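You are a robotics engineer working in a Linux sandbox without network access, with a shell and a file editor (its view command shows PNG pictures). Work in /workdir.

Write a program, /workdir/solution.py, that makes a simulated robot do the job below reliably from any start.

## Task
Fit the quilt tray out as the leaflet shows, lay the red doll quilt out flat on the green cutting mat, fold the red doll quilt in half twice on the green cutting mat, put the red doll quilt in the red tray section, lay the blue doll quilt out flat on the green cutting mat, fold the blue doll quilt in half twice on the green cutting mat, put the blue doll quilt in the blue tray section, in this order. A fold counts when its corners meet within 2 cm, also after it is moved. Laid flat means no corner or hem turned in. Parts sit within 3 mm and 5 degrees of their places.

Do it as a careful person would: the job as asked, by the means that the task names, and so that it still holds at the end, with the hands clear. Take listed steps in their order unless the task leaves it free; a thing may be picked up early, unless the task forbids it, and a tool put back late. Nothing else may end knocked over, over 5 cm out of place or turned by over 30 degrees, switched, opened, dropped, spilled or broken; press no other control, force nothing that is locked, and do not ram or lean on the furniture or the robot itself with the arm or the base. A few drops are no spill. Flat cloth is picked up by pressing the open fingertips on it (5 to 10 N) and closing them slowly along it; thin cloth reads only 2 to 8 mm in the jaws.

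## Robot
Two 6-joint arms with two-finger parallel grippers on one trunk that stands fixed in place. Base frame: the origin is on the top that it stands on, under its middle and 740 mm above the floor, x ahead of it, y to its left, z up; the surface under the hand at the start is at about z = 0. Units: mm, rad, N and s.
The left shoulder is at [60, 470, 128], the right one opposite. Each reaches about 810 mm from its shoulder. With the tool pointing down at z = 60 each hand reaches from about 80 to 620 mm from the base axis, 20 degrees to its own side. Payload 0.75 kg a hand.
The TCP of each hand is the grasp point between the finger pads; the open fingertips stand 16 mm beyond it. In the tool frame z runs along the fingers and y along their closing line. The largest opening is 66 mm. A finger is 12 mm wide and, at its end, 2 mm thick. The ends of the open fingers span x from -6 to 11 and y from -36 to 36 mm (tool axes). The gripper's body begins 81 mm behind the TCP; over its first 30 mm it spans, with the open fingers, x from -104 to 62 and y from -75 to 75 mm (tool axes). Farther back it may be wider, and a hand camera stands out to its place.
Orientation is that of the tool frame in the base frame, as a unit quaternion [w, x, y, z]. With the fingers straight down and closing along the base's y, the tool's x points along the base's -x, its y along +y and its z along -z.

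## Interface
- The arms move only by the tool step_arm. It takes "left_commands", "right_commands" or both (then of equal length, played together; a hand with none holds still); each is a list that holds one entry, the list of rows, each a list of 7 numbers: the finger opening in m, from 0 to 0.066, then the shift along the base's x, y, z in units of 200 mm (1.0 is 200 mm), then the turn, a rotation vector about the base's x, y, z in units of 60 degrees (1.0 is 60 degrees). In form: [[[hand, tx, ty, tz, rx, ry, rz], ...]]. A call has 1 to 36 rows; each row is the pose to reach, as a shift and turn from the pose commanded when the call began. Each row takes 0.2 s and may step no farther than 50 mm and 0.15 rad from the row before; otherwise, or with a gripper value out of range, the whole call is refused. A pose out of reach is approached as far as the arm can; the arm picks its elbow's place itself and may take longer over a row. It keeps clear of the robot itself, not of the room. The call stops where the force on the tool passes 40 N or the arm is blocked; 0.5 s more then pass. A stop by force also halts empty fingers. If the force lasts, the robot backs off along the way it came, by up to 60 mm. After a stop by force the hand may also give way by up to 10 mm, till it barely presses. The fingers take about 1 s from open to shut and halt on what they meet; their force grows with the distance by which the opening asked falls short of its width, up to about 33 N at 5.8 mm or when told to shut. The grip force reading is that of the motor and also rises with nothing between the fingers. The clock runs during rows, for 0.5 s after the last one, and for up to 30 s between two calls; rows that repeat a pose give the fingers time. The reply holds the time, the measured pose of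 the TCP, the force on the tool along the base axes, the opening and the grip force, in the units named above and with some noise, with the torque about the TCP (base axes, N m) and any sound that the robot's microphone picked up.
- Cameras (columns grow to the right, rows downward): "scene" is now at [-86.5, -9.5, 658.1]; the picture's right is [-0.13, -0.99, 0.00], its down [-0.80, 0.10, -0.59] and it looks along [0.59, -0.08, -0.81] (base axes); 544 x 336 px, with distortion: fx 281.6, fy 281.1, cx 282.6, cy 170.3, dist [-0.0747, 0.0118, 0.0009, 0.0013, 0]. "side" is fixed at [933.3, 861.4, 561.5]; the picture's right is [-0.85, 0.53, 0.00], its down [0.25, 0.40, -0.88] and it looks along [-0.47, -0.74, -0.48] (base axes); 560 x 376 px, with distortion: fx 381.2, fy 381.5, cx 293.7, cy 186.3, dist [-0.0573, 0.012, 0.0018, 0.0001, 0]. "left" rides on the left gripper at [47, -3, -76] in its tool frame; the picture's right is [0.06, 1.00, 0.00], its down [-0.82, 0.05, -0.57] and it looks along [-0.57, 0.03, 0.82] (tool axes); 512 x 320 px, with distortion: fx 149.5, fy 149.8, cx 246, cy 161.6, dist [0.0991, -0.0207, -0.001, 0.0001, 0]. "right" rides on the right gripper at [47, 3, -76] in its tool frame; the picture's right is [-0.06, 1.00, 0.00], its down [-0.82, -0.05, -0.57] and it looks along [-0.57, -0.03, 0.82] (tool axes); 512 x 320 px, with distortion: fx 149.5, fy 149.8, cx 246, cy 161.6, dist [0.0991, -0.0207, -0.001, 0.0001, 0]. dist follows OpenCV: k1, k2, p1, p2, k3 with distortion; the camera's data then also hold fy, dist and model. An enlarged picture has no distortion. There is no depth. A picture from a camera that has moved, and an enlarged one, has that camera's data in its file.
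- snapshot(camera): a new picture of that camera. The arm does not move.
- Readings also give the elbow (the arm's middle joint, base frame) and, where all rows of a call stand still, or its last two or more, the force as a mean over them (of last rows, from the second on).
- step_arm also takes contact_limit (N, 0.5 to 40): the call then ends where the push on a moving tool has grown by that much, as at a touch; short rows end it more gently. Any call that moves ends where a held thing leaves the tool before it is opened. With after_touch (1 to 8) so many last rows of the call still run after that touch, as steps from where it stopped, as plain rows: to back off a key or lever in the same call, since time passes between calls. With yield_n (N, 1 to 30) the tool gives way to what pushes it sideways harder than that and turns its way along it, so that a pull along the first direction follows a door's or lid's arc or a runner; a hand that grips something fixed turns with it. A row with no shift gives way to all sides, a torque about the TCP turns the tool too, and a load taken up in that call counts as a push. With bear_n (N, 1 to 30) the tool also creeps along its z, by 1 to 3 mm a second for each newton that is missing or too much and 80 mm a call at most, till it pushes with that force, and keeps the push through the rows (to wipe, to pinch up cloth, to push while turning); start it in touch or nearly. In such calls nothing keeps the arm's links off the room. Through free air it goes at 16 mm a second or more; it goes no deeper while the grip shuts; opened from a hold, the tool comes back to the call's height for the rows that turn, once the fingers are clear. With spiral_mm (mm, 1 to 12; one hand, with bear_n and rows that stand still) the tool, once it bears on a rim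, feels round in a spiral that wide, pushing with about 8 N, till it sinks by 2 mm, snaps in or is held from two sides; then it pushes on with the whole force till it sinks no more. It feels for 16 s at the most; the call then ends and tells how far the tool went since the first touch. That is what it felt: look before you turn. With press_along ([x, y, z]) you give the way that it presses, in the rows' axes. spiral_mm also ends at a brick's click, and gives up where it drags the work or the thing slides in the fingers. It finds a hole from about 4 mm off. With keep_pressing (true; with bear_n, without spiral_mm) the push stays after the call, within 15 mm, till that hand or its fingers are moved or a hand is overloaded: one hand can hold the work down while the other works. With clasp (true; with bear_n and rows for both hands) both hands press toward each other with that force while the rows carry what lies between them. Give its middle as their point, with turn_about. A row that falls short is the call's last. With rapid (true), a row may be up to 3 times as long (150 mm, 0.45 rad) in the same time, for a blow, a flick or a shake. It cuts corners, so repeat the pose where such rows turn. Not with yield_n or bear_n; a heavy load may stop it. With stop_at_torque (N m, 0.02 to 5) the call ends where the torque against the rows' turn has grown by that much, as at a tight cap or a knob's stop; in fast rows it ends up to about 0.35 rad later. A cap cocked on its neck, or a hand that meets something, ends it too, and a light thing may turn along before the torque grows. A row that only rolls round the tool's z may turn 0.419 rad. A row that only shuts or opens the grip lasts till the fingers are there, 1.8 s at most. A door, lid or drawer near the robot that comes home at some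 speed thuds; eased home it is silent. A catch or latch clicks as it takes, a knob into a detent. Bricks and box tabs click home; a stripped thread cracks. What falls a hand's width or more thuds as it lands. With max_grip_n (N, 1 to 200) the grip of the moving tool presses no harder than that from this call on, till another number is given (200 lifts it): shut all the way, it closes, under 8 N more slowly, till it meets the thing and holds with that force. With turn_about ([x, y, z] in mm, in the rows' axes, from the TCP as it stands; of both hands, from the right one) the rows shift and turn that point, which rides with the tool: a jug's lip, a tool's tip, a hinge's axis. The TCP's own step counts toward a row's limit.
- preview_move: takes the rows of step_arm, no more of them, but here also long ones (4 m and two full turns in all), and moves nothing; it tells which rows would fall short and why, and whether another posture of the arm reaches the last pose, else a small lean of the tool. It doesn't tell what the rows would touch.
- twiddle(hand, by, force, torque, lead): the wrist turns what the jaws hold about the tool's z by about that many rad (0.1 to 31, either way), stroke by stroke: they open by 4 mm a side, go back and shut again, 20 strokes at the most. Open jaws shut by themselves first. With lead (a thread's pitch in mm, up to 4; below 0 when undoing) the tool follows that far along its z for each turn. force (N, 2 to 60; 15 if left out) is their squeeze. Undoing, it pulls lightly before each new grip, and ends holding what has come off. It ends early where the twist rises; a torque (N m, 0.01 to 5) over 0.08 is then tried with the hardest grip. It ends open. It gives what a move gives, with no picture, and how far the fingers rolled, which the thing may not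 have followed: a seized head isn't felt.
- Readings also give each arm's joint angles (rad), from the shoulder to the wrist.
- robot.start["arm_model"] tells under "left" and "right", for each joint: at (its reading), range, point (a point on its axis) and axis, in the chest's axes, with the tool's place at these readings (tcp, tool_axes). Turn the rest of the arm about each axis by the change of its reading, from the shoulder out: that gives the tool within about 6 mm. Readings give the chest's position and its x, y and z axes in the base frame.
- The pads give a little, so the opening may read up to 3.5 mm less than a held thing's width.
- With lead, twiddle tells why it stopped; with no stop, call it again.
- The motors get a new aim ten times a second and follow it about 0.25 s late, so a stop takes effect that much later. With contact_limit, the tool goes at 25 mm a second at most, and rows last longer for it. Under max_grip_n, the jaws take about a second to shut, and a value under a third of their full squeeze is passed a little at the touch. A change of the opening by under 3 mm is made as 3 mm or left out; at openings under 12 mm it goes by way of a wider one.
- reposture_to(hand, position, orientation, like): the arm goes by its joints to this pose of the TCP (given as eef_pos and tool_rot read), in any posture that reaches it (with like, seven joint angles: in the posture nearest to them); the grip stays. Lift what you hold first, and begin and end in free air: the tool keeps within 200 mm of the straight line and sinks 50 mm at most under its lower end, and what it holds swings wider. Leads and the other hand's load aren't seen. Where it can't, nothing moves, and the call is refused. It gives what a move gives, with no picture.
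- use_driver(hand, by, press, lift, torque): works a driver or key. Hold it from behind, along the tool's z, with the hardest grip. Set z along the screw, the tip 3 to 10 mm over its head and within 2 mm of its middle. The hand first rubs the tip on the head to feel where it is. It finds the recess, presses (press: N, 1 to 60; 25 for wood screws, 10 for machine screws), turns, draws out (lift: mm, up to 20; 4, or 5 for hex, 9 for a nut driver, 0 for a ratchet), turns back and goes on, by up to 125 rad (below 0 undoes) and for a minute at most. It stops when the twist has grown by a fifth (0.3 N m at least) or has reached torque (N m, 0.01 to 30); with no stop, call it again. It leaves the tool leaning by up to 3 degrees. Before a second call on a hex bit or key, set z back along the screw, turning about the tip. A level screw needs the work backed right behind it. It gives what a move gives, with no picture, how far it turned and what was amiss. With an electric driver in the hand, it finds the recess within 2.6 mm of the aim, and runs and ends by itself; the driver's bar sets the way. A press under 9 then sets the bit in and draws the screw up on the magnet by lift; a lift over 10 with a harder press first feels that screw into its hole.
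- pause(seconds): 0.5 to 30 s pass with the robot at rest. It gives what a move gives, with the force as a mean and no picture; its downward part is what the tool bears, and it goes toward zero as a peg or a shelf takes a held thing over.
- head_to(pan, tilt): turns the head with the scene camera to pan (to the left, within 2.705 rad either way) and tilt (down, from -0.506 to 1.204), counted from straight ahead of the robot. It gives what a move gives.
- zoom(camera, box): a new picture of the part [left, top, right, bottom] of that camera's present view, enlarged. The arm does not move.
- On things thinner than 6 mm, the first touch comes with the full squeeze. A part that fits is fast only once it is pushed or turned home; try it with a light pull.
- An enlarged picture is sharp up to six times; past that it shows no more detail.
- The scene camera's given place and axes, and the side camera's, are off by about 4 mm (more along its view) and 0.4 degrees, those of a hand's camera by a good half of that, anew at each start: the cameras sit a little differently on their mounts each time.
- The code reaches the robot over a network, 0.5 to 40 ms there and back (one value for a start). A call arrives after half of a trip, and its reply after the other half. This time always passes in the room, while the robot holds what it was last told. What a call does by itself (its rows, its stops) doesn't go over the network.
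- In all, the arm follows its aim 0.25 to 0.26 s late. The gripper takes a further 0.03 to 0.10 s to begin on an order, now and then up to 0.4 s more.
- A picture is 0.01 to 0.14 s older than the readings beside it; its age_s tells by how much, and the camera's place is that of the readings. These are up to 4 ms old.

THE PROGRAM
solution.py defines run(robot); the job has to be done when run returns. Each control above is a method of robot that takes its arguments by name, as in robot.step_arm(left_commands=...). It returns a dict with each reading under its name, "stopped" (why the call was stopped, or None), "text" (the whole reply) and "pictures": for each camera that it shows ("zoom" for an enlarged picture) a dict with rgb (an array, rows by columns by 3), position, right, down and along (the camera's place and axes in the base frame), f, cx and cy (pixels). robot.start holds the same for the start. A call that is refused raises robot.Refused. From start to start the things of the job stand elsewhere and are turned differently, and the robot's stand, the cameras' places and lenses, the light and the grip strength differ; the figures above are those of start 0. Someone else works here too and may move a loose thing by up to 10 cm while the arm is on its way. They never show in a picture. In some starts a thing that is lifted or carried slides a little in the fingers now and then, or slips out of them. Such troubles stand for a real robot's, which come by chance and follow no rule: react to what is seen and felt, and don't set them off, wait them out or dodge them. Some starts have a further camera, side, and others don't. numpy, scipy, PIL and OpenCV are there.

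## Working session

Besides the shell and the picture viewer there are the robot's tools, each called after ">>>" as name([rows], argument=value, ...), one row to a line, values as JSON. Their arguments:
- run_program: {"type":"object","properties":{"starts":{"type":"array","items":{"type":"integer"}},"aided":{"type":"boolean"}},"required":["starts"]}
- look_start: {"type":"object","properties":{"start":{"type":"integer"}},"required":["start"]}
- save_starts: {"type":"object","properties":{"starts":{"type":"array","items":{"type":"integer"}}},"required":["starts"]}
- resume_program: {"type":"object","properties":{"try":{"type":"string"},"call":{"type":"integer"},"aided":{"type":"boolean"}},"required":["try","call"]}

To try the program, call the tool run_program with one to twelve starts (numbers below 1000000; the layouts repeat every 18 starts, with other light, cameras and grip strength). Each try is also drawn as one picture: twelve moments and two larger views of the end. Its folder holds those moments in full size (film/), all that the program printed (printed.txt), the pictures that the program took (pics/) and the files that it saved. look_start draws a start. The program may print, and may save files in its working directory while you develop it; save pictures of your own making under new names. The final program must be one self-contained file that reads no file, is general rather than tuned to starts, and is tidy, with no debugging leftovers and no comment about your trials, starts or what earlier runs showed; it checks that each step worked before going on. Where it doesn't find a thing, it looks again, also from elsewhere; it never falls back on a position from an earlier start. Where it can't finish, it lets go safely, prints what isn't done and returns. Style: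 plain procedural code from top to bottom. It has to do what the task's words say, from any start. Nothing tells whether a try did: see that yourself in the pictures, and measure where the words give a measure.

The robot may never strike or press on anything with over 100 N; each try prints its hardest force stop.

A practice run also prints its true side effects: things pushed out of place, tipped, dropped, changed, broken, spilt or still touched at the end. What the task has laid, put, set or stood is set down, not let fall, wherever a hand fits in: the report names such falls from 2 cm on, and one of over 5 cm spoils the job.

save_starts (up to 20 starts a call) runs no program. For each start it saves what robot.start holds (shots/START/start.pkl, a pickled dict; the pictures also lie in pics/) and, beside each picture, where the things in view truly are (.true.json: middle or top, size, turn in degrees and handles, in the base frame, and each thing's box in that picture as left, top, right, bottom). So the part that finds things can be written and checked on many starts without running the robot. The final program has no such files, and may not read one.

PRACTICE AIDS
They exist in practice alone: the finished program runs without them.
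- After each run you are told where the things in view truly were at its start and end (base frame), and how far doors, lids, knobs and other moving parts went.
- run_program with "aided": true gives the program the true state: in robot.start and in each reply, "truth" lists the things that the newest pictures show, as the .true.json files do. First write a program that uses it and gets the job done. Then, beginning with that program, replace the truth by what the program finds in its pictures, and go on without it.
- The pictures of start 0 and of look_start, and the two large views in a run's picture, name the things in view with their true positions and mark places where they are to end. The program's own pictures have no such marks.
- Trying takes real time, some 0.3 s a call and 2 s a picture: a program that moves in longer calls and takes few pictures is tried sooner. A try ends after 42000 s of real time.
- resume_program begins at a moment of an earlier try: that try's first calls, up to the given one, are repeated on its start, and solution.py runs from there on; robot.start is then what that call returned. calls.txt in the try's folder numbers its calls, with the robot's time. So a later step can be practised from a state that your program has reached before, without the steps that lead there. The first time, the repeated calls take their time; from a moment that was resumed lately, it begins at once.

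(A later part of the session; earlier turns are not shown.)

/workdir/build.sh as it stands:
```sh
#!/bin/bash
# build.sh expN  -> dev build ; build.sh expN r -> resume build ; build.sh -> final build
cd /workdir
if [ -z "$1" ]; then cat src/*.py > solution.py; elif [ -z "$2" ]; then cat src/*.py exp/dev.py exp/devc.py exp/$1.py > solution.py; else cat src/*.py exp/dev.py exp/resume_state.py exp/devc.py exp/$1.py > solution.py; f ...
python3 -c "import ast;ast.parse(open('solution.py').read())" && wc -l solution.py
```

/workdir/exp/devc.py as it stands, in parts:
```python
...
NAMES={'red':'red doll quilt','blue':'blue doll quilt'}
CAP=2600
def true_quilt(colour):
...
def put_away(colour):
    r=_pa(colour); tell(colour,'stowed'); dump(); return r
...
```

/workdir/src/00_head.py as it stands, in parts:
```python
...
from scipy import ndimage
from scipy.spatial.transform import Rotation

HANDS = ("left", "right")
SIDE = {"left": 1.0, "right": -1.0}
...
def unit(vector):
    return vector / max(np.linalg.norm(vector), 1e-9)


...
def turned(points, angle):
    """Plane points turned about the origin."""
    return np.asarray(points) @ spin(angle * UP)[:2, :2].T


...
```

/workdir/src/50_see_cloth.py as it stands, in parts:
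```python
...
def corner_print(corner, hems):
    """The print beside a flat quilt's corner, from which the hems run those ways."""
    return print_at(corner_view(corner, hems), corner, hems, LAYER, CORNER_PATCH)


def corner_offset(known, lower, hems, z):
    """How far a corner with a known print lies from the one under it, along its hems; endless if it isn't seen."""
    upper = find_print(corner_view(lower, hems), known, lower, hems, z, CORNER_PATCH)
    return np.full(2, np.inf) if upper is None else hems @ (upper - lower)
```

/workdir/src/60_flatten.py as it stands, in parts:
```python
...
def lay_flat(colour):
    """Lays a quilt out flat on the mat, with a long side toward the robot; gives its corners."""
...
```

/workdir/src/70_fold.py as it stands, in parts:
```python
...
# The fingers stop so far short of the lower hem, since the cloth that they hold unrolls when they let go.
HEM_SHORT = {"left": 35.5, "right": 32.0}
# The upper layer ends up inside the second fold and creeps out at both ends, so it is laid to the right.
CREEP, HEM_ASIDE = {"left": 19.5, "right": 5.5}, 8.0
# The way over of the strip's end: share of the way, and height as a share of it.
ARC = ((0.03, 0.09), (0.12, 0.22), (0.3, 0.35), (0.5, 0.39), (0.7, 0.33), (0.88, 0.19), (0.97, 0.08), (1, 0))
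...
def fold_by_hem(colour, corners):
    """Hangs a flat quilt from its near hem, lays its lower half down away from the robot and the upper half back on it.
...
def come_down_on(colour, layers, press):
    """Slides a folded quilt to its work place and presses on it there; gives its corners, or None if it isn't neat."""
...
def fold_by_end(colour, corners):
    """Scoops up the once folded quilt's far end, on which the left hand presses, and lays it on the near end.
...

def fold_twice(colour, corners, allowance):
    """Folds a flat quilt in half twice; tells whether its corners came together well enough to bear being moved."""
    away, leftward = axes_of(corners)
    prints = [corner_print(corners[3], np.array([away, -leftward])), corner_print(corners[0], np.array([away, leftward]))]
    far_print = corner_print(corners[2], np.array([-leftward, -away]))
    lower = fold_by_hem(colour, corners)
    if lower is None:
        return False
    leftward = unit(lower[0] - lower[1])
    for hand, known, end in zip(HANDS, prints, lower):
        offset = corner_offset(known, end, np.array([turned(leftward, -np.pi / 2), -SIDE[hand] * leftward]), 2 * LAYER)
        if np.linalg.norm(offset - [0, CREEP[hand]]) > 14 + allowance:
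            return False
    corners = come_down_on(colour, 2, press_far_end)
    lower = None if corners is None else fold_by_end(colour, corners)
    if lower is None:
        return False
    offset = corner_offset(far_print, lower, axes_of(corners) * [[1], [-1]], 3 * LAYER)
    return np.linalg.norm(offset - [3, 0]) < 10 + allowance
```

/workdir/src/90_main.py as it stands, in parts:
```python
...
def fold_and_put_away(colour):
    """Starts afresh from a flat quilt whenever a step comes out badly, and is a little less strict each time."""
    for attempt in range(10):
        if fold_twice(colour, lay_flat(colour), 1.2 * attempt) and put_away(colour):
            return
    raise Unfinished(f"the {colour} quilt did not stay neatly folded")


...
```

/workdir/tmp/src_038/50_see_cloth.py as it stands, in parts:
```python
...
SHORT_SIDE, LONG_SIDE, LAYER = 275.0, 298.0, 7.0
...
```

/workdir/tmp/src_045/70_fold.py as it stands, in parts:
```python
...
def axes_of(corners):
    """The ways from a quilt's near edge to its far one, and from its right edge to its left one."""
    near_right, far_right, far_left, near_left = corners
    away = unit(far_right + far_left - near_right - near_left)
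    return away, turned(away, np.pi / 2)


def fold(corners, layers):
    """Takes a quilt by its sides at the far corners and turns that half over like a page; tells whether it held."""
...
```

```bash
cd /workdir && cp -r src tmp/src_062 && python3 - <<'E'
import re
p='src/70_fold.py'; s=open(p).read()
s=s.replace('''HEM_SHORT = {"left": 35.5, "right": 32.0}
# The upper layer ends up inside the second fold and creeps out at both ends, so it is laid to the right.
CREEP, HEM_ASIDE = {"left": 19.5, "right": 5.5}, 8.0
''','''HEM_SHORT = {"left": 32.0, "right": 33.5}
# The upper layer ends up inside the second fold and creeps out at both ends, so it is laid to the right.
HEM_ASIDE = 9.2
# How far the upper left, upper right and topmost corner creep till the quilt lies in the tray.
CREEP = np.array([[4.0, -22.0], [-2.0, -5.0], [-2.3, 1.9]])
''')
a=s.index('def fold_twice')
s=s[:a]+'''def corner_spread(left, right, end=None):
    """How far apart the four corners will end at the most, from their offsets after the first and the second fold."""
    top = np.zeros(2) if end is None else 0.75 * end[::-1] + CREEP[2]
    return pdist([np.zeros(2), right + CREEP[1], top + left + CREEP[0], top]).max()


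def fold_twice(colour, corners, limit):
    """Folds a flat quilt in half twice; tells whether its corners will stay within a limit of each other."""
    away, leftward = axes_of(corners)
    prints = [corner_print(corners[3], np.array([away, -leftward])), corner_print(corners[0], np.array([away, leftward]))]
    far_print = corner_print(corners[2], np.array([-leftward, -away]))
    lower = fold_by_hem(colour, corners)
    if lower is None:
        return False
    leftward = unit(lower[0] - lower[1])
    offsets = [corner_offset(known, end, np.array([turned(leftward, -np.pi / 2), -SIDE[hand] * leftward]), 2 * LAYER)
               for hand, known, end in zip(HANDS, prints, lower)]
    corners = come_down_on(colour, 2, press_far_end) if corner_spread(*offsets) < limit else None
    lower = None if corners is None else fold_by_end(colour, corners)
    if lower is None:
        return False
    return corner_spread(*offsets, corner_offset(far_print, lower, axes_of(corners) * [[1], [-1]], 3 * LAYER)) < limit
'''
open(p,'w').write(s)
p='src/00_head.py'; s=open(p).read()
s=s.replace('from scipy.spatial.transform','from scipy.spatial.distance import pdist\nfrom scipy.spatial.transform')
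open(p,'w').write(s)
p='src/90_main.py'; s=open(p).read()
s=s.replace('''    for attempt in range(10):
        if fold_twice(colour, lay_flat(colour), 1.2 * attempt) and put_away(colour):''','''    for limit in np.linspace(13.5, 20.0, 16):
        if fold_twice(colour, lay_flat(colour), limit) and put_away(colour):''')
open(p,'w').write(s)
E
sed -i 's/^CAP=2600/CAP=4500/' exp/devc.py; python3 -W error -c "
import numpy as np
from scipy.spatial.distance import pdist
i=np.full(2,np.inf)
print(pdist([np.zeros(2),i,i+i,i]).max()<13)"; ./build.sh k1; cat src/60_flatten.py
```

```text
False
2147 solution.py

# ---------------------------------------------------------------- holding cloth

BITE, INSET = 26.0, 20.0
GRIPPER_BODY = np.array([(x, y, z) for x in (-104, 62) for y in (-75, 75) for z in (-97, -140)], float)


def biting(pose, inward, opening, rise):
    """The pose whose inner fingertip is at a pose's place, and higher than the outer one by a rise."""
    lean = np.arcsin(rise / max(opening, 11 + 1.3 * rise))
    return pose + np.r_[-inward * opening / 2 * np.cos(lean), opening / 2 * np.sin(lean), 0, inward * lean]


def press_on(poses, force, check=True):
    """Brings hands down on a quilt and presses; with check, only if the quilt is still where it was seen."""
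    move({hand: [raised(where(hand), max(0, 100 - where(hand)[2])), raised(pose, 100), raised(pose, 35)]
          for hand, pose in poses.items()})
    if check and quilt_has_moved():
        return False
    move({hand: raised(pose, 9) for hand, pose in poses.items()}, step=12, rest=1)
    hold_still(poses, rows=7, bear_n=force, press_along=DOWN)
    return True


def shut_along(ways, openings):
    """Shuts the fingers through openings while the hands go through as many poses."""
    commands = {hand + "_commands": [[[width / 1000, *row[1:]] for width, row in zip(openings[1:], rows_along(hand, way))]]
                for hand, way in ways.items()}
    state["opening"].update({hand: 0.0 for hand in ways})
    if call("step_arm", **commands)["stopped"] or max(gap(hand) for hand in ways) > 18:
        hold_still(ways)


def press_open(grasps, opening, rise, force):
    """Presses the open fingertips on cloth; tells whether it was still there.

    A grasp is the pose of the shut fingers and the way into the cloth. The finger on that
    side will stay in its place; with no such way, both fingers move.
    """
    starts = {hand: biting(*grasp, opening, rise) for hand, grasp in grasps.items()}
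    state["opening"].update({hand: opening for hand in grasps})
    there = press_on(starts, force)
    state["landed"] = {hand: where(hand) - starts[hand] for hand in grasps}
    return there


def close_on(grasps, opening, rise):
    openings = np.r_[np.linspace(opening, 0, int(opening / 6) + 1), 0]
    shut_along({hand: [biting(*grasp, width, rise) + state["landed"][hand] for width in openings]
                for hand, grasp in grasps.items()}, openings)


def pinch(grasps, opening, press=5.0):
    """Picks flat cloth up; gives the hands that hold some."""
    if not press_open(grasps, opening, 0.0, press):
        return []
    close_on(grasps, opening, 0.0)
    return holding(grasps)


def holding(hands):
    return [hand for hand in hands if gap(hand) > THINNEST]


def draw_back(hands):
    move({hand: where(hand) - np.r_[60 * tool_axes(where(hand))[:, 2], 0, 0, 0] for hand in hands}, step=15)


def let_go(hands, opening=24.0):
    """Opens the fingers a little and draws them out backward."""
    grip(hands, opening, rows=2)
    draw_back(hands)


def beside(hand, tip, other):
    """A grasp pose that closes about square to the line to the other hand and keeps clear of it; or None."""
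    line = bearing(other - tip)
    line = outward(hand, tip) + wrap(line - outward(hand, tip))
    choices = [(lean, twist) for lean in np.arange(0, 0.8, 0.04) for twist in np.arange(-0.75, 0.8, 0.15)]
    for lean, twist in sorted(choices, key=lambda choice: choice[0] + 2 * abs(choice[1])):
        pose = np.r_[tip, 0, line + twist, heading(line + twist) * lean]
        bulk = ((GRIPPER_BODY @ tool_axes(pose).T)[:, :2] @ heading(line)).max()
        if wrist_distance(hand, pose) < WRIST_REACH and bulk < np.linalg.norm(other - tip) / 2 - 12:
            return pose
    return None


def hem_grasps(left, right, inward):
    """The two hands' grasps at the ends of a hem, or None where they can't get there."""
    along = unit(left - right)
    tips = {"left": left - INSET * along + BITE * inward, "right": right + INSET * along + BITE * inward}
    grasps = {}
    for hand, other in zip(HANDS, HANDS[::-1]):
        pose = beside(hand, tips[hand], tips[other])
        if pose is None:
            return None
        closing = heading(pose[3] + np.pi / 2)
        grasps[hand] = pose, closing * np.sign(closing @ inward)
    return grasps


def facing(left, right, height, tilt=0.0):
    """The poses of hands that hold a hem between two points; tilt leans them away from the robot."""
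    line, poses = bearing(left - right), {}
    inward = np.clip((245 - np.linalg.norm(left - right)) / 230, 0, 0.75)
    for hand, tip, yaw in (("left", left, line - np.pi), ("right", right, line)):
        poses[hand] = np.r_[tip, height, yaw, heading(yaw) * inward + tilt * heading(line - np.pi / 2)]
    return poses


def carry(stations, **options):
    return move({hand: [poses[hand] for poses in stations] for hand in HANDS}, **options)


def span():
    return np.linalg.norm(where("left")[:3] - where("right")[:3])


def slide(corners, layers, goal, turn):
    """Presses on a quilt and slides it over the mat: its middle to a goal, turning on the way.

    A flat one swings out to the left, so that its corners clear the holder.
    """
    (away, leftward), middle = axes_of(corners), corners.mean(0)
    if layers == 1:
        points = {hand: middle + SIDE[hand] * 100 * (away + leftward) for hand in HANDS}
        yaw, height, opening, swing = bearing(away) - np.pi / 4, 0.0, 40.0, 20.0
    elif layers == 2:
        points = {"left": corners[2] - 55 * away - 42 * leftward, "right": corners[3] + 55 * away - 65 * leftward}
        yaw, height, opening, swing = bearing(away), 8.0, 40.0, 0.0
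    else:
        points = {"left": middle}
        yaw, height, opening, swing = bearing(away) - np.pi, 22.0, 60.0, 0.0

    def pose(hand, share, z):
        pivot = middle + share * (goal - middle) + [0, swing * np.sin(np.pi * share)]
        return reaching(hand, at_height(pivot + turned(points[hand] - middle, share * turn), z), yaw + share * turn, reach=578)

    state["opening"].update({hand: opening for hand in points})
    if press_on({hand: pose(hand, 0, height) for hand in points}, 4.0):
        move({hand: [pose(hand, share, where(hand)[2]) for share in np.linspace(0, 1, 9)[1:]] for hand in points},
             step=12, rest=1, bear_n=4.0, press_along=DOWN)
        move({hand: raised(where(hand), 50) for hand in points}, step=15)


# ---------------------------------------------------------------- laying a quilt out flat

def stretch():
    """Takes the hands apart until the hem between them is straight."""
    widest = LONG_SIDE - 2 * INSET
    while span() < widest - 6:
        before, along = span(), np.r_[unit(where("left")[:3] - where("right")[:3]), 0, 0, 0]
        stride = min(10, (widest - before) / 2)
        stopped = move({hand: where(hand) + SIDE[hand] * stride * along for hand in HANDS}, step=5)
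        if stopped or span() - before < 0.9 * stride:
            move({hand: where(hand) - SIDE[hand] * 6 * along for hand in HANDS}, step=5)
            return


def lift_hem(held):
    """Tells whether both hands lift a hem; where only one does, it lays the quilt down again."""
    move({hand: raised(where(hand), 70) for hand in HANDS}, step=20)
    empty = [hand for hand in HANDS if hand not in holding(held)]
    if empty:
        let_go(empty, WIDE_OPEN)
        park(empty)
    if len(empty) == 1:
        draw_out(HANDS[1 - HANDS.index(empty[0])])
    return not empty


def lay_by_hem(grasps):
    """Hangs a quilt from both hands and draws it out on the mat toward the robot."""
    if not lift_hem(pinch(grasps, BITE + 12)):
        return
    mat_x, middle = state["mat"][0], state["mat"][1] + 28

    def station(x, z, tilt=0.4):
        return facing(np.array([x, middle + width / 2]), np.array([x, middle - width / 2]), z, tilt)

    width = min(span(), LONG_SIDE - 2 * INSET)
    carry([station(mat_x + 50, 250, 0.2), station(mat_x + 110, 330)])
    stretch()
    width = min(span(), LONG_SIDE - 2 * INSET)
    far = mat_x + 165
    if width > SHORT_SIDE - 2 * INSET - 14:
        depth = SHORT_SIDE if width > (SHORT_SIDE + LONG_SIDE) / 2 - 2 * INSET else LONG_SIDE
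        drop, near = depth - BITE - 2, mat_x - 162 + BITE
        carry([station(far, drop + 25)], rest=3)
        way = [(far, drop + 18), (far - 40, drop - 8), (far - 110, drop - 30)]
    else:
        drop, near = SHORT_SIDE - BITE, mat_x - MAT_HALF
        carry([station(far, 350)], rest=3)
        way = [(far - 55, drop), (far - 130, drop - 30)]
    way += [(far + share * (near - far), z) for share, z in ((0.63, 0.72 * drop), (0.85, 0.4 * drop), (0.96, 30), (1, 12))]
    carry([station(x, z) for x, z in way], step=25, rest=1)
    state["let go at"] = np.array([near, middle])
    let_go(HANDS)


def draw_out(hand):
    """Hangs a quilt from one hand and draws it out slantwise, so that a corner trails."""
    far, near = ((110, -45), (-190, 240)) if hand == "left" else ((110, 70), (-190, -60))
    far, near = state["mat"][:2] + far, state["mat"][:2] + near
    yaw = where(hand)[3] + outward(hand, far) - outward(hand, where(hand))
    lifted = reaching(hand, at_height(where(hand), max(where(hand)[2], 240)), where(hand)[3],
                      np.hypot(*where(hand)[4:]))
    move({hand: [lifted, reaching(hand, at_height(far, 395), yaw, 0.5, reach=FULL_REACH)]}, rest=3)
    way = ((0.1, 350), (0.3, 290), (0.6, 200), (0.85, 100), (0.96, 35), (1, 14))
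    move({hand: [reaching(hand, at_height(far + share * (near - far), z), yaw, 0.45, reach=FULL_REACH)
                 for share, z in way]}, step=28, rest=1)
    state["let go at"] = near
    let_go([hand], 40.0)


def outline_tips(outline):
    """The outline's sharp outer corners: their indices, and for every point how square it turns there."""
    before, after = outline - np.roll(outline, 14, 0), np.roll(outline, -14, 0) - outline
    turn = wrap(np.arctan2(*after.T[::-1]) - np.arctan2(*before.T[::-1]))
    tips = np.flatnonzero((turn > 0.7) & (turn == ndimage.maximum_filter1d(turn, 25, mode="wrap")))
    return tips, np.exp(-((turn - 1.5) / 0.5) ** 2)


def hem_end(outline, tips, start, way):
    """Where the outline, followed from a tip, meets the next tip or stops being about straight."""
    order = (start + way * np.arange(min(len(outline) // 2, 175))) % len(outline)
    points, end = outline[order], start
    for count in range(15, len(order)):
        normal = turned(unit(points[count] - points[2]), np.pi / 2)
        if abs((points[2:count] - points[2]) @ normal).max() < 4 + 0.09 * count:
            end = order[count]
            if end in tips:
                break
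    return end


def freshness(point):
    """Low near the places where the quilt was last held or where a grasp has come to nothing."""
    tried = sum(np.exp(-(np.linalg.norm(point - place) / 40) ** 2) for place in state["tried"])
    return np.linalg.norm(point - state.get("let go at", point)) / 300 - 0.6 * tried


def best_hem(outline):
    """The grasps for the likeliest hem that runs from a true corner, roughly across the robot; or None."""
    tips, square = outline_tips(outline)
    best = (-np.inf, None)
    for tip in tips[square[tips] > 0.3]:
        for way in (1, -1):
            end = hem_end(outline, tips, tip, way)
            chord = (outline[end] - outline[tip]) * way
            length = np.linalg.norm(chord)
            if not 150 < length < LONG_SIDE + 20 or abs(chord[1]) < 0.55 * length:
                continue
            left, right = sorted((outline[tip], outline[end]), key=lambda point: -point[1])
            grasps = hem_grasps(left, right, turned(unit(chord), np.pi / 2))
            score = length / 200 + 0.5 * (square[tip] + square[end]) + 2 * freshness((left + right) / 2)
            if grasps and score > best[0]:
                best = (score, grasps)
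    return best[1]


def lay_by_corner(outline):
    """Picks a quilt up by its likeliest corner and draws it out."""
    tips, square = outline_tips(outline)
    choices = []
    for index in [*tips, *range(0, len(outline), 25)]:
        around = outline[(index + np.array([-14, 14])) % len(outline)]
        point = outline[index] + 28 * turned(unit(around[1] - around[0]), np.pi / 2)
        for hand in HANDS:
            pose = reaching(hand, at_height(point, 0), outward(hand, point))
            score = square[index] + freshness(point) - np.hypot(*pose[4:]) + 0.3 * SIDE[hand] - point[0] / 600
            choices.append((score, hand, pose))
    _, hand, pose = max(choices, key=lambda choice: choice[0])
    state["tried"].append(pose[:2])
    if pinch({hand: (pose, np.zeros(2))}, 48.0, press=6.0):
        move({hand: raised(where(hand), 70)}, step=20)
    if holding([hand]):
        draw_out(hand)
    else:
        let_go([hand], WIDE_OPEN)


def flat_corners(outline):
    """The corners of a quilt that lies flat and all on the mat, or None."""
    corners = four_corners(outline)
    sides = np.sort(side_lengths(corners).reshape(2, 2).min(0))
    flat = sides[0] > SHORT_SIDE - 7 and sides[1] > LONG_SIDE - 8 and roughness(outline, corners) < 9
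    return corners if flat and abs(on_mat(corners)).max() < MAT_HALF - 2 else None


def tray_dyes(cells, z):
    """Where fabric shows on a level grid of points in the tray's axes."""
    points = placed(state["tray"], at_height(cells, z))
    camera = zoom("scene", points.reshape(-1, 3))
    smooth = cv2.GaussianBlur(camera["rgb"].astype(np.float32), (0, 0), 0.8)
    return dyes(tones(sample(smooth, project(camera, points))) - camera["mat colour"])


def quilt_at_tray(colour):
    """A point on a quilt in or behind the tray, with room for the fingers; or None."""
    park()
    find_tray()
    cells = np.stack(np.mgrid[-210:280:2.0, -320:100:2.0], -1)
    seen, (along, across) = tray_dyes(cells, 30.0), np.moveaxis(cells, -1, 0)
    printed = ndimage.binary_opening(seen["cream"] & ~seen["blue"] & (abs(along - 12) > 48))
    printed &= ndimage.binary_dilation(seen[colour], iterations=3)
    free = (abs(abs(along) - 105) < 45) & (abs(across) < 55) | (across < -150) | (along > 245)
    density = ndimage.gaussian_filter(printed.astype(float), 12) * free
    if density.max() < 0.012:
        return None
    return placed(state["tray"], at_height(cells.reshape(-1, 2)[np.argmax(density)], 55.0))


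def fetch_from_tray(colour):
    """Takes a quilt that lies in or behind the tray back to the mat; tells whether one was seen there."""
    point = quilt_at_tray(colour)
    if point is None:
        return False
    state["opening"]["right"] = 48.0
    press_on({"right": reaching("right", point, outward("right", point))}, 6.0, check=False)
    hold_still(["right"], rows=20, bear_n=6.0, press_along=DOWN)
    shut_along({"right": [where("right")] * 9}, np.linspace(48, 0, 9))
    lifted = [reaching("right", at_height(where("right"), z), where("right")[3], lean) for z, lean in ((200, 0), (390, 0.5))]
    move({"right": lifted}, step=20)
    if holding(["right"]):
        draw_out("right")
    else:
        grip(["right"], WIDE_OPEN)
    return True


def seek_quilt(colour):
    """A quilt's outline on the table; where it isn't seen, it is sought at the tray and with the head turned."""
    outline = quilt_outline(colour)
    for _ in range(3):
        if outline is None and fetch_from_tray(colour):
            outline = quilt_outline(colour)
    pan, tilt = state["readings"]["head pan, tilt"]
    for turn in (0.3, -0.3):
        if outline is None:
            turn_head(pan + turn, tilt)
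            outline = quilt_outline(colour)
            turn_head(pan, tilt)
    if outline is None:
        raise Unfinished(f"the {colour} quilt was not found")
    return outline


def move_aside(colour):
    """Carries a quilt off to the left if it lies where the other one is to be laid out; tells whether it lay there."""
    camera = state["last look"][0]
    mask, (ahead, aside) = quilt_mask(camera, colour), np.moveaxis(on_mat(table_cells()), -1, 0)
    if (mask & (ahead < 125) & (aside < 175)).sum() * CELL ** 2 < 1500:
        return False
    state["last look"] = camera, colour, mask
    room = ndimage.distance_transform_edt(mask)
    point, goal = table_cells().reshape(-1, 2)[np.argmax(room)], state["mat"][:2] + [110, 350]
    if pinch({"left": (reaching("left", at_height(point, 0), outward("left", point)), np.zeros(2))}, 48.0, press=6.0):
        way = ((point, 280), (goal, 280), (goal, 40))
        move({"left": [reaching("left", at_height(place, z), outward("left", place)) for place, z in way]}, step=25)
    let_go(["left"], WIDE_OPEN)
    return True


def lay_flat(colour):
    """Lays a quilt out flat on the mat, with a long side toward the robot; gives its corners."""
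    state["tried"] = []
    for _ in range(30):
        outline = seek_quilt(colour)
        if colour == "red" and move_aside("blue"):
            continue
        corners = flat_corners(outline)
        if corners is None:
            grasps = best_hem(outline)
            if grasps:
                lay_by_hem(grasps)
            else:
                lay_by_corner(outline)
        elif side_lengths(corners)[::2].sum() > side_lengths(corners)[1::2].sum():
            slide(corners, 1, state["mat"][:2] + [-24, 22], np.pi / 2 - bearing(axes_of(corners)[0]))
        else:
            return corners
    raise Unfinished(f"the {colour} quilt could not be laid flat")
```

>>> run_program(starts=[77,78,79,80,81,82,83,84,85,86,87,88])

```text
start 77: the program ran to its end; ended at 1754 s after 907 calls; force stops 0; side effects: none; picture: runs/063_start77/film.png
truly, at the start (base frame, mm): oak quilt tray middle [375.0, -349.0, 25.0], turned -91.0 degrees; tray divider middle [290.0, -195.0, 36.0], turned 0.0 degrees; cedar block middle [420.0, -195.0, 24.0], turned 0.0 degrees; lavender block middle [480.0, -195.0, 24.0], turned 0.0 degrees; cedar block middle [540.0, -195.0, 24.0], turned 0.0 degrees; red doll quilt middle [298.0, 268.0, 20.0], its own corners [[296.0, 264.0, 3.0], [377.0, 326.0, 10.0], [418.0, 199.0, 22.0], [221.0, 178.0, 3.0]], 35% lying open; green cutting mat top [380.0, 0.0, 0.0], turned -90.0 degrees; red tray section top [271.0, -347.0, 6.0], turned -91.0 degrees; blue doll quilt middle [548.0, 261.0, 22.0], its own corners [[460.0, 265.0, 3.0], [576.0, 327.0, 3.0], [668.0, 245.0, 9.0], [546.0, 264.0, 74.0]], 28% lying open; blue tray section top [479.0, -351.0, 6.0], turned -91.0 degrees; fittings holder middle [375.0, -195.0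, 10.0], turned -90.0 degrees; quilt tray leaflet middle [690.0, -50.0, 133.0], turned -90.0 degrees
truly, at the end (base frame, mm): oak quilt tray middle [372.0, -356.0, 25.0], turned -90.0 degrees; tray divider middle [372.0, -357.0, 34.0], turned 90.0 degrees; cedar block middle [372.0, -298.0, 54.0], turned 0.0 degrees; lavender block middle [372.0, -358.0, 54.0], turned 0.0 degrees; cedar block middle [373.0, -418.0, 54.0], turned 0.0 degrees; red doll quilt middle [271.0, -369.0, 19.0], its own corners [[206.0, -430.0, 9.0], [207.0, -439.0, 30.0], [205.0, -441.0, 20.0], [213.0, -445.0, 12.0]], 26% lying open; green cutting mat top [380.0, 0.0, 0.0], turned -90.0 degrees; red tray section top [268.0, -357.0, 6.0], turned -90.0 degrees; blue doll quilt middle [470.0, -367.0, 18.0], its own corners [[404.0, -430.0, 9.0], [401.0, -431.0, 33.0], [411.0, -441.0, 29.0], [409.0, -444.0, 12.0]], 27% lying open; blue tray section top [476.0, -356.0, 6.0], turned -90.0 degrees; fittings holder middle [375.0, -197.0, 10.0], turned -89.0 degrees
The tray is fitted out, and both quilts lie folded in their sections.
wall 4729 sim 1753

start 78: the program ran to its end; ended at 1450 s after 787 calls; force stops 0; side effects: none; picture: runs/063_start78/film.png
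truly, at the start (base frame, mm): oak quilt tray middle [380.0, -412.0, 25.0], turned -90.0 degrees; tray divider middle [291.0, -224.0, 36.0], turned -1.0 degrees; cedar block middle [421.0, -225.0, 24.0], turned -1.0 degrees; lavender block middle [481.0, -226.0, 24.0], turned -1.0 degrees; cedar block middle [541.0, -227.0, 24.0], turned -1.0 degrees; red doll quilt middle [298.0, 218.0, 20.0], its own corners [[296.0, 214.0, 3.0], [377.0, 276.0, 10.0], [418.0, 149.0, 22.0], [221.0, 128.0, 3.0]], 35% lying open; green cutting mat top [380.0, -50.0, 0.0], turned -90.0 degrees; red tray section top [276.0, -412.0, 6.0], turned -90.0 degrees; blue doll quilt middle [548.0, 211.0, 22.0], its own corners [[460.0, 215.0, 3.0], [576.0, 277.0, 3.0], [668.0, 195.0, 9.0], [546.0, 214.0, 74.0]], 28% lying open; blue tray section top [484.0, -412.0, 6.0], turned -90.0 degrees; fittings holder middle [376.0, -225.0, 10.0], turned -91.0 degrees
truly, at the end (base frame, mm): oak quilt tray middle [378.0, -417.0, 25.0], turned -89.0 degrees; tray divider middle [379.0, -418.0, 34.0], turned 91.0 degrees; cedar block middle [378.0, -359.0, 54.0], turned 1.0 degrees; lavender block middle [379.0, -419.0, 54.0], turned 1.0 degrees; cedar block middle [379.0, -479.0, 54.0], turned 1.0 degrees; red doll quilt middle [276.0, -420.0, 18.0], its own corners [[215.0, -498.0, 22.0], [215.0, -499.0, 14.0], [214.0, -486.0, 9.0], [215.0, -489.0, 30.0]], 26% lying open; green cutting mat top [380.0, -50.0, 0.0], turned -90.0 degrees; red tray section top [274.0, -418.0, 6.0], turned -89.0 degrees; blue doll quilt middle [483.0, -425.0, 18.0], its own corners [[419.0, -486.0, 27.0], [421.0, -494.0, 9.0], [419.0, -501.0, 16.0], [416.0, -498.0, 21.0]], 27% lying open; blue tray section top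 [482.0, -416.0, 6.0], turned -89.0 degrees; fittings holder middle [376.0, -227.0, 10.0], turned -90.0 degrees
The tray is fitted out, and both quilts lie folded in their sections.
wall 3908 sim 1450

start 79: the program ran to its end; ended at 852 s after 482 calls; force stops 0; side effects: none; picture: runs/063_start79/film.png
truly, at the start (base frame, mm): oak quilt tray middle [385.0, -360.0, 25.0], turned -90.0 degrees; tray divider middle [295.0, -192.0, 36.0], turned -1.0 degrees; cedar block middle [425.0, -194.0, 24.0], turned -1.0 degrees; lavender block middle [485.0, -195.0, 24.0], turned -1.0 degrees; cedar block middle [545.0, -196.0, 24.0], turned -1.0 degrees; red doll quilt middle [298.0, 268.0, 20.0], its own corners [[296.0, 264.0, 3.0], [377.0, 326.0, 10.0], [418.0, 199.0, 22.0], [221.0, 178.0, 3.0]], 35% lying open; green cutting mat top [380.0, 0.0, 0.0], turned -90.0 degrees; red tray section top [281.0, -360.0, 6.0], turned -90.0 degrees; blue doll quilt middle [548.0, 261.0, 22.0], its own corners [[460.0, 265.0, 3.0], [576.0, 327.0, 3.0], [668.0, 245.0, 9.0], [546.0, 264.0, 74.0]], 28% lying open; blue tray section top [489.0, -360.0, 6.0], turned -90.0 degrees; fittings holder middle [380.0, -194.0, 10.0], turned -91.0 degrees; quilt tray leaflet middle [690.0, -50.0, 133.0], turned -90.0 degrees
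truly, at the end (base frame, mm): oak quilt tray middle [380.0, -368.0, 25.0], turned -88.0 degrees; tray divider middle [380.0, -369.0, 34.0], turned 92.0 degrees; cedar block middle [379.0, -310.0, 54.0], turned 2.0 degrees; lavender block middle [381.0, -370.0, 54.0], turned 2.0 degrees; cedar block middle [382.0, -430.0, 54.0], turned 2.0 degrees; red doll quilt middle [277.0, -383.0, 19.0], its own corners [[216.0, -449.0, 9.0], [217.0, -453.0, 31.0], [211.0, -456.0, 19.0], [216.0, -462.0, 16.0]], 26% lying open; green cutting mat top [380.0, 0.0, 0.0], turned -90.0 degrees; red tray section top [276.0, -371.0, 6.0], turned -88.0 degrees; blue doll quilt middle [482.0, -372.0, 18.0], its own corners [[419.0, -439.0, 9.0], [414.0, -432.0, 29.0], [419.0, -448.0, 24.0], [420.0, -447.0, 16.0]], 27% lying open; blue tray section top [484.0, -365.0, 6.0], turned -88.0 degrees; fittings holder middle [379.0, -197.0, 10.0], turned -90.0 degrees
The tray is fitted out, and both quilts lie folded in their sections.
wall 2171 sim 852

start 80: the program ran to its end; ended at 1075 s after 585 calls; force stops 0; side effects: none; picture: runs/063_start80/film.png
truly, at the start (base frame, mm): oak quilt tray middle [379.0, -353.0, 25.0], turned -92.0 degrees; tray divider middle [302.0, -194.0, 36.0], turned 0.0 degrees; cedar block middle [432.0, -195.0, 24.0], turned 0.0 degrees; lavender block middle [492.0, -195.0, 24.0], turned 0.0 degrees; cedar block middle [552.0, -195.0, 24.0], turned 0.0 degrees; red doll quilt middle [298.0, 268.0, 20.0], its own corners [[296.0, 264.0, 3.0], [377.0, 326.0, 10.0], [418.0, 199.0, 22.0], [221.0, 178.0, 3.0]], 35% lying open; green cutting mat top [380.0, 0.0, 0.0], turned -90.0 degrees; red tray section top [275.0,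 -350.0, 6.0], turned -92.0 degrees; blue doll quilt middle [548.0, 261.0, 22.0], its own corners [[460.0, 265.0, 3.0], [576.0, 327.0, 3.0], [668.0, 245.0, 9.0], [546.0, 264.0, 74.0]], 28% lying open; blue tray section top [483.0, -356.0, 6.0], turned -92.0 degrees; fittings holder middle [387.0, -195.0, 10.0], turned -90.0 degrees; quilt tray leaflet middle [690.0, -50.0, 133.0], turned -90.0 degrees
truly, at the end (base frame, mm): oak quilt tray middle [375.0, -362.0, 25.0], turned -90.0 degrees; tray divider middle [375.0, -363.0, 34.0], turned 90.0 degrees; cedar block middle [376.0, -302.0, 54.0], turned 0.0 degrees; lavender block middle [376.0, -363.0, 54.0], turned 0.0 degrees; cedar block middle [375.0, -423.0, 54.0], turned 0.0 degrees; red doll quilt middle [271.0, -375.0, 19.0], its own corners [[206.0, -442.0, 27.0], [202.0, -437.0, 9.0], [213.0, -453.0, 10.0], [208.0, -449.0, 20.0]], 26% lying open; green cutting mat top [380.0, 0.0, 0.0], turned -90.0 degrees; red tray section top [271.0, -361.0, 6.0], turned -90.0 degrees; blue doll quilt middle [479.0, -373.0, 18.0], its own corners [[414.0, -446.0, 20.0], [416.0, -449.0, 15.0], [412.0, -434.0, 9.0], [414.0, -439.0, 28.0]], 27% lying open; blue tray section top [479.0, -363.0, 6.0], turned -90.0 degrees; fittings holder middle [373.0, -192.0, 10.0], turned -90.0 degrees
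The tray is fitted out, and both quilts lie folded in their sections.
wall 2913 sim 1075

start 81: the program ran to its end; ended at 1184 s after 600 calls; force stops 0; side effects: none; picture: runs/063_start81/film.png
truly, at the start (base frame, mm): oak quilt tray middle [380.0, -418.0, 25.0], turned -92.0 degrees; tray divider middle [306.0, -229.0, 36.0], turned -2.0 degrees; cedar block middle [436.0, -234.0, 24.0], turned -2.0 degrees; lavender block middle [496.0, -236.0, 24.0], turned -2.0 degrees; cedar block middle [556.0, -238.0, 24.0], turned -2.0 degrees; red doll quilt middle [298.0, 218.0, 20.0], its own corners [[296.0, 214.0, 3.0], [377.0, 276.0, 10.0], [418.0, 149.0, 22.0], [221.0, 128.0, 3.0]], 35% lying open; green cutting mat top [380.0, -50.0, 0.0], turned -90.0 degrees; red tray section top [276.0, -414.0, 6.0], turned -92.0 degrees; blue doll quilt middle [548.0, 211.0, 22.0], its own corners [[460.0, 215.0, 3.0], [576.0, 277.0, 3.0], [668.0, 195.0, 9.0], [546.0, 214.0, 74.0]], 28% lying open; blue tray section top [484.0, -422.0, 6.0], turned -92.0 degrees; fittings holder middle [391.0, -232.0, 10.0], turned -92.0 degrees
truly, at the end (base frame, mm): oak quilt tray middle [379.0, -419.0, 25.0], turned -92.0 degrees; tray divider middle [378.0, -420.0, 34.0], turned 88.0 degrees; cedar block middle [380.0, -360.0, 54.0], turned -2.0 degrees; lavender block middle [378.0, -419.0, 54.0], turned -2.0 degrees; cedar block middle [376.0, -480.0, 54.0], turned -2.0 degrees; red doll quilt middle [326.0, -36.0, 5.0], its own corners [[203.0, 126.0, 16.0], [272.0, -149.0, 9.0], [441.0, -198.0, 3.0], [474.0, 95.0, 5.0]], 88% lying open; green cutting mat top [380.0, -50.0, 0.0], turned -90.0 degrees; red tray section top [275.0, -415.0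, 6.0], turned -92.0 degrees; blue doll quilt middle [478.0, 301.0, 23.0], its own corners [[487.0, 309.0, 3.0], [506.0, 316.0, 25.0], [568.0, 305.0, 7.0], [489.0, 371.0, 19.0]], 20% lying open; blue tray section top [482.0, -423.0, 6.0], turned -92.0 degrees; fittings holder middle [391.0, -234.0, 10.0], turned -91.0 degrees
Stopped: the red quilt could not be laid flat. Not done: fold and put away the red quilt; fold and put away the blue quilt.
wall 3040 sim 1184

start 82: the program ran to its end; ended at 885 s after 489 calls; force stops 0; side effects: none; picture: runs/063_start82/film.png
truly, at the start (base frame, mm): oak quilt tray middle [378.0, -350.0, 25.0], turned -91.0 degrees; tray divider middle [290.0, -195.0, 36.0], turned 0.0 degrees; cedar block middle [420.0, -195.0, 24.0], turned 0.0 degrees; lavender block middle [480.0, -195.0, 24.0], turned 0.0 degrees; cedar block middle [540.0, -195.0, 24.0], turned 0.0 degrees; red doll quilt middle [298.0, 268.0, 20.0], its own corners [[296.0, 264.0, 3.0], [377.0, 326.0, 10.0], [418.0, 199.0, 22.0], [221.0, 178.0, 3.0]], 35% lying open; green cutting mat top [380.0, 0.0, 0.0], turned -90.0 degrees; red tray section top [274.0, -348.0, 6.0], turned -91.0 degrees; blue doll quilt middle [548.0, 261.0, 22.0], its own corners [[460.0, 265.0, 3.0], [576.0, 327.0, 3.0], [668.0, 245.0, 9.0], [546.0, 264.0, 74.0]], 28% lying open; blue tray section top [482.0, -352.0, 6.0], turned -91.0 degrees; fittings holder middle [375.0, -195.0, 10.0], turned -90.0 degrees
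truly, at the end (base frame, mm): oak quilt tray middle [375.0, -368.0, 25.0], turned -91.0 degrees; tray divider middle [375.0, -368.0, 34.0], turned 89.0 degrees; cedar block middle [376.0, -308.0, 54.0], turned -1.0 degrees; lavender block middle [375.0, -368.0, 54.0], turned -1.0 degrees; cedar block middle [374.0, -428.0, 54.0], turned -1.0 degrees; red doll quilt middle [276.0, -378.0, 18.0], its own corners [[209.0, -449.0, 19.0], [209.0, -451.0, 13.0], [209.0, -439.0, 9.0], [207.0, -442.0, 29.0]], 27% lying open; green cutting mat top [380.0, 0.0, 0.0], turned -90.0 degrees; red tray section top [271.0, -366.0, 6.0], turned -91.0 degrees; blue doll quilt middle [475.0, -381.0, 18.0], its own corners [[407.0, -442.0, 29.0], [405.0, -442.0, 11.0], [409.0, -455.0, 16.0], [409.0, -454.0, 22.0]], 27% lying open; blue tray section top [479.0, -369.0, 6.0], turned -91.0 degrees; fittings holder middle [375.0, -197.0, 10.0], turned -90.0 degrees
The tray is fitted out, and both quilts lie folded in their sections.
wall 2423 sim 884

start 83: the program ran to its end; ended at 1036 s after 588 calls; force stops 0; side effects: none; picture: runs/063_start83/film.png
truly, at the start (base frame, mm): oak quilt tray middle [375.0, -406.0, 25.0], turned -88.0 degrees; tray divider middle [297.0, -237.0, 36.0], turned 3.0 degrees; cedar block middle [426.0, -230.0, 24.0], turned 3.0 degrees; lavender block middle [486.0, -227.0, 24.0], turned 3.0 degrees; cedar block middle [546.0, -224.0, 24.0], turned 3.0 degrees; red doll quilt middle [298.0, 218.0, 20.0], its own corners [[296.0, 214.0, 3.0], [377.0, 276.0, 10.0], [418.0, 149.0, 22.0], [221.0, 128.0, 3.0]], 35% lying open; green cutting mat top [380.0, -50.0, 0.0], turned -90.0 degrees; red tray section top [271.0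, -410.0, 6.0], turned -88.0 degrees; blue doll quilt middle [548.0, 211.0, 22.0], its own corners [[460.0, 215.0, 3.0], [576.0, 277.0, 3.0], [668.0, 195.0, 9.0], [546.0, 214.0, 74.0]], 28% lying open; blue tray section top [479.0, -401.0, 6.0], turned -88.0 degrees; fittings holder middle [381.0, -233.0, 10.0], turned -87.0 degrees
truly, at the end (base frame, mm): oak quilt tray middle [373.0, -412.0, 25.0], turned -87.0 degrees; tray divider middle [374.0, -413.0, 34.0], turned 93.0 degrees; cedar block middle [371.0, -353.0, 54.0], turned 3.0 degrees; lavender block middle [374.0, -413.0, 54.0], turned 4.0 degrees; cedar block middle [377.0, -472.0, 54.0], turned 3.0 degrees; red doll quilt middle [268.0, -428.0, 18.0], its own corners [[207.0, -503.0, 23.0], [203.0, -500.0, 14.0], [212.0, -499.0, 9.0], [211.0, -498.0, 32.0]], 25% lying open; green cutting mat top [380.0, -50.0, 0.0], turned -90.0 degrees; red tray section top [270.0, -418.0, 6.0], turned -87.0 degrees; blue doll quilt middle [477.0, -417.0, 19.0], its own corners [[420.0, -500.0, 12.0], [417.0, -494.0, 25.0], [422.0, -486.0, 34.0], [420.0, -487.0, 9.0]], 26% lying open; blue tray section top [477.0, -405.0, 6.0], turned -87.0 degrees; fittings holder middle [381.0, -234.0, 10.0], turned -87.0 degrees
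The tray is fitted out, and both quilts lie folded in their sections.
wall 2915 sim 1036

start 84: the program ran to its end; ended at 931 s after 512 calls; force stops 0; side effects: none; picture: runs/063_start84/film.png
truly, at the start (base frame, mm): oak quilt tray middle [372.0, -356.0, 25.0], turned -89.0 degrees; tray divider middle [290.0, -195.0, 36.0], turned 0.0 degrees; cedar block middle [420.0, -195.0, 24.0], turned 0.0 degrees; lavender block middle [480.0, -195.0, 24.0], turned 0.0 degrees; cedar block middle [540.0, -195.0, 24.0], turned 0.0 degrees; red doll quilt middle [298.0, 268.0, 20.0], its own corners [[296.0, 264.0, 3.0], [377.0, 326.0, 10.0], [418.0, 199.0, 22.0], [221.0, 178.0, 3.0]], 35% lying open; green cutting mat top [380.0, 0.0, 0.0], turned -90.0 degrees; red tray section top [268.0, -357.0, 6.0], turned -89.0 degrees; blue doll quilt middle [548.0, 261.0, 22.0], its own corners [[460.0, 265.0, 3.0], [576.0, 327.0, 3.0], [668.0, 245.0, 9.0], [546.0, 264.0, 74.0]], 28% lying open; blue tray section top [476.0, -355.0, 6.0], turned -89.0 degrees; fittings holder middle [375.0, -195.0, 10.0], turned -90.0 degrees; quilt tray leaflet middle [690.0, -50.0, 133.0], turned -90.0 degrees
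truly, at the end (base frame, mm): oak quilt tray middle [369.0, -363.0, 25.0], turned -88.0 degrees; tray divider middle [369.0, -364.0, 34.0], turned 92.0 degrees; cedar block middle [368.0, -304.0, 54.0], turned 2.0 degrees; lavender block middle [369.0, -365.0, 54.0], turned 2.0 degrees; cedar block middle [372.0, -423.0, 54.0], turned 2.0 degrees; red doll quilt middle [267.0, -378.0, 19.0], its own corners [[204.0, -452.0, 20.0], [208.0, -456.0, 12.0], [207.0, -442.0, 9.0], [205.0, -446.0, 29.0]], 26% lying open; green cutting mat top [380.0, 0.0, 0.0], turned -90.0 degrees; red tray section top [265.0, -366.0, 6.0], turned -88.0 degrees; blue doll quilt middle [468.0, -367.0, 20.0], its own corners [[411.0, -432.0, 9.0], [410.0, -435.0, 28.0], [410.0, -445.0, 19.0], [411.0, -447.0, 12.0]], 26% lying open; blue tray section top [473.0, -360.0, 6.0], turned -88.0 degrees; fittings holder middle [373.0, -194.0, 10.0], turned -90.0 degrees
The tray is fitted out, and both quilts lie folded in their sections.
wall 2552 sim 931

start 85: the program ran to its end; ended at 908 s after 508 calls; force stops 0; side effects: none; picture: runs/063_start85/film.png
truly, at the start (base frame, mm): oak quilt tray middle [378.0, -359.0, 25.0], turned -90.0 degrees; tray divider middle [290.0, -195.0, 36.0], turned 0.0 degrees; cedar block middle [420.0, -195.0, 24.0], turned 0.0 degrees; lavender block middle [480.0, -195.0, 24.0], turned 0.0 degrees; cedar block middle [540.0, -195.0, 24.0], turned 0.0 degrees; red doll quilt middle [298.0, 268.0, 20.0], its own corners [[296.0, 264.0, 3.0], [377.0, 326.0, 10.0], [418.0, 199.0, 22.0], [221.0, 178.0, 3.0]], 35% lying open; green cutting mat top [380.0, 0.0, 0.0], turned -90.0 degrees; red tray section top [274.0, -360.0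, 6.0], turned -90.0 degrees; blue doll quilt middle [548.0, 261.0, 22.0], its own corners [[460.0, 265.0, 3.0], [576.0, 327.0, 3.0], [668.0, 245.0, 9.0], [546.0, 264.0, 74.0]], 28% lying open; blue tray section top [482.0, -359.0, 6.0], turned -90.0 degrees; fittings holder middle [375.0, -195.0, 10.0], turned -90.0 degrees
truly, at the end (base frame, mm): oak quilt tray middle [375.0, -371.0, 25.0], turned -89.0 degrees; tray divider middle [375.0, -372.0, 34.0], turned 91.0 degrees; cedar block middle [377.0, -432.0, 54.0], turned 1.0 degrees; lavender block middle [375.0, -371.0, 54.0], turned 2.0 degrees; cedar block middle [374.0, -312.0, 54.0], turned 1.0 degrees; red doll quilt middle [274.0, -385.0, 18.0], its own corners [[214.0, -455.0, 30.0], [213.0, -448.0, 9.0], [214.0, -464.0, 13.0], [209.0, -462.0, 25.0]], 26% lying open; green cutting mat top [380.0, 0.0, 0.0], turned -90.0 degrees; red tray section top [271.0, -373.0, 6.0], turned -89.0 degrees; blue doll quilt middle [477.0, -379.0, 18.0], its own corners [[413.0, -442.0, 9.0], [414.0, -447.0, 31.0], [413.0, -455.0, 26.0], [417.0, -458.0, 13.0]], 26% lying open; blue tray section top [479.0, -368.0, 6.0], turned -89.0 degrees; fittings holder middle [374.0, -200.0, 10.0], turned -89.0 degrees
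The tray is fitted out, and both quilts lie folded in their sections.
wall 2441 sim 907

start 86: the program ran to its end; ended at 1062 s after 576 calls; force stops 0; side effects: none; picture: runs/063_start86/film.png
truly, at the start (base frame, mm): oak quilt tray middle [379.0, -370.0, 25.0], turned -93.0 degrees; tray divider middle [290.0, -195.0, 36.0], turned 0.0 degrees; cedar block middle [420.0, -195.0, 24.0], turned 0.0 degrees; lavender block middle [480.0, -195.0, 24.0], turned 0.0 degrees; cedar block middle [540.0, -195.0, 24.0], turned 0.0 degrees; red doll quilt middle [298.0, 268.0, 20.0], its own corners [[296.0, 264.0, 3.0], [377.0, 326.0, 10.0], [418.0, 199.0, 22.0], [221.0, 178.0, 3.0]], 35% lying open; green cutting mat top [380.0, 0.0, 0.0], turned -90.0 degrees; red tray section top [275.0, -364.0, 6.0], turned -93.0 degrees; blue doll quilt middle [548.0, 261.0, 22.0], its own corners [[460.0, 265.0, 3.0], [576.0, 327.0, 3.0], [668.0, 245.0, 9.0], [546.0, 264.0, 74.0]], 28% lying open; blue tray section top [483.0, -375.0, 6.0], turned -93.0 degrees; fittings holder middle [375.0, -195.0, 10.0], turned -90.0 degrees; quilt tray leaflet middle [689.0, -31.0, 133.0], turned -90.0 degrees
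truly, at the end (base frame, mm): oak quilt tray middle [374.0, -380.0, 25.0], turned -92.0 degrees; tray divider middle [375.0, -381.0, 34.0], turned 88.0 degrees; cedar block middle [377.0, -321.0, 54.0], turned -2.0 degrees; lavender block middle [375.0, -381.0, 54.0], turned -2.0 degrees; cedar block middle [372.0, -440.0, 54.0], turned -2.0 degrees; red doll quilt middle [270.0, -390.0, 18.0], its own corners [[200.0, -460.0, 22.0], [208.0, -467.0, 14.0], [206.0, -453.0, 10.0], [203.0, -454.0, 31.0]], 27% lying open; green cutting mat top [380.0, 0.0, 0.0], turned -90.0 degrees; red tray section top [270.0, -376.0, 6.0], turned -92.0 degrees; blue doll quilt middle [475.0, -391.0, 20.0], its own corners [[406.0, -453.0, 29.0], [411.0, -452.0, 11.0], [407.0, -461.0, 18.0], [408.0, -460.0, 24.0]], 26% lying open; blue tray section top [478.0, -384.0, 6.0], turned -92.0 degrees; fittings holder middle [375.0, -197.0, 10.0], turned -90.0 degrees
The tray is fitted out, and both quilts lie folded in their sections.
wall 2767 sim 1061

start 87: the program ran to its end; ended at 2331 s after 1244 calls; force stops 0; side effects: none; picture: runs/063_start87/film.png
truly, at the start (base frame, mm): oak quilt tray middle [379.0, -417.0, 25.0], turned -90.0 degrees; tray divider middle [299.0, -245.0, 36.0], turned 6.0 degrees; cedar block middle [429.0, -231.0, 24.0], turned 6.0 degrees; lavender block middle [488.0, -225.0, 24.0], turned 6.0 degrees; cedar block middle [548.0, -218.0, 24.0], turned 6.0 degrees; red doll quilt middle [298.0, 218.0, 20.0], its own corners [[296.0, 214.0, 3.0], [377.0, 276.0, 10.0], [418.0, 149.0, 22.0], [221.0, 128.0, 3.0]], 35% lying open; green cutting mat top [380.0, -50.0, 0.0], turned -90.0 degrees; red tray section top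 [275.0, -418.0, 6.0], turned -90.0 degrees; blue doll quilt middle [548.0, 211.0, 22.0], its own corners [[460.0, 215.0, 3.0], [576.0, 277.0, 3.0], [668.0, 195.0, 9.0], [546.0, 214.0, 74.0]], 28% lying open; blue tray section top [483.0, -417.0, 6.0], turned -90.0 degrees; fittings holder middle [384.0, -236.0, 10.0], turned -84.0 degrees
truly, at the end (base frame, mm): oak quilt tray middle [377.0, -427.0, 25.0], turned -88.0 degrees; tray divider middle [377.0, -428.0, 34.0], turned 92.0 degrees; cedar block middle [375.0, -368.0, 54.0], turned 2.0 degrees; lavender block middle [377.0, -428.0, 54.0], turned 2.0 degrees; cedar block middle [378.0, -488.0, 54.0], turned 2.0 degrees; red doll quilt middle [274.0, -443.0, 18.0], its own corners [[220.0, -515.0, 31.0], [212.0, -508.0, 9.0], [214.0, -521.0, 13.0], [217.0, -524.0, 23.0]], 27% lying open; green cutting mat top [380.0, -50.0, 0.0], turned -90.0 degrees; red tray section top [273.0, -430.0, 6.0], turned -88.0 degrees; blue doll quilt middle [480.0, -431.0, 18.0], its own corners [[416.0, -508.0, 14.0], [422.0, -509.0, 26.0], [419.0, -496.0, 36.0], [417.0, -498.0, 9.0]], 27% lying open; blue tray section top [481.0, -424.0, 6.0], turned -88.0 degrees; fittings holder middle [384.0, -238.0, 10.0], turned -83.0 degrees
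The tray is fitted out, and both quilts lie folded in their sections.
wall 6590 sim 2331

start 88: the program ran to its end; ended at 2425 s after 1255 calls; force stops 0; side effects: none; picture: runs/063_start88/film.png
truly, at the start (base frame, mm): oak quilt tray middle [381.0, -418.0, 25.0], turned -92.0 degrees; tray divider middle [290.0, -234.0, 36.0], turned 1.0 degrees; cedar block middle [420.0, -233.0, 24.0], turned 1.0 degrees; lavender block middle [480.0, -232.0, 24.0], turned 1.0 degrees; cedar block middle [540.0, -231.0, 24.0], turned 1.0 degrees; red doll quilt middle [298.0, 218.0, 20.0], its own corners [[296.0, 214.0, 3.0], [377.0, 276.0, 10.0], [418.0, 149.0, 22.0], [221.0, 128.0, 3.0]], 35% lying open; green cutting mat top [380.0, -50.0, 0.0], turned -90.0 degrees; red tray section top [277.0, -415.0, 6.0], turned -92.0 degrees; blue doll quilt middle [548.0, 211.0, 22.0], its own corners [[460.0, 215.0, 3.0], [576.0, 277.0, 3.0], [668.0, 195.0, 9.0], [546.0, 214.0, 74.0]], 28% lying open; blue tray section top [485.0, -421.0, 6.0], turned -92.0 degrees; fittings holder middle [375.0, -233.0, 10.0], turned -89.0 degrees
truly, at the end (base frame, mm): oak quilt tray middle [379.0, -425.0, 25.0], turned -90.0 degrees; tray divider middle [379.0, -426.0, 34.0], turned 90.0 degrees; cedar block middle [380.0, -366.0, 54.0], turned 0.0 degrees; lavender block middle [380.0, -426.0, 54.0], turned 0.0 degrees; cedar block middle [379.0, -487.0, 54.0], turned 0.0 degrees; red doll quilt middle [279.0, -429.0, 20.0], its own corners [[218.0, -492.0, 32.0], [215.0, -494.0, 9.0], [213.0, -502.0, 13.0], [217.0, -506.0, 22.0]], 27% lying open; green cutting mat top [380.0, -50.0, 0.0], turned -90.0 degrees; red tray section top [275.0, -425.0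, 6.0], turned -90.0 degrees; blue doll quilt middle [481.0, -437.0, 18.0], its own corners [[415.0, -498.0, 9.0], [419.0, -503.0, 28.0], [414.0, -511.0, 23.0], [417.0, -514.0, 13.0]], 26% lying open; blue tray section top [483.0, -426.0, 6.0], turned -90.0 degrees; fittings holder middle [375.0, -235.0, 10.0], turned -89.0 degrees
The tray is fitted out, and both quilts lie folded in their sections.
wall 6712 sim 2424
```

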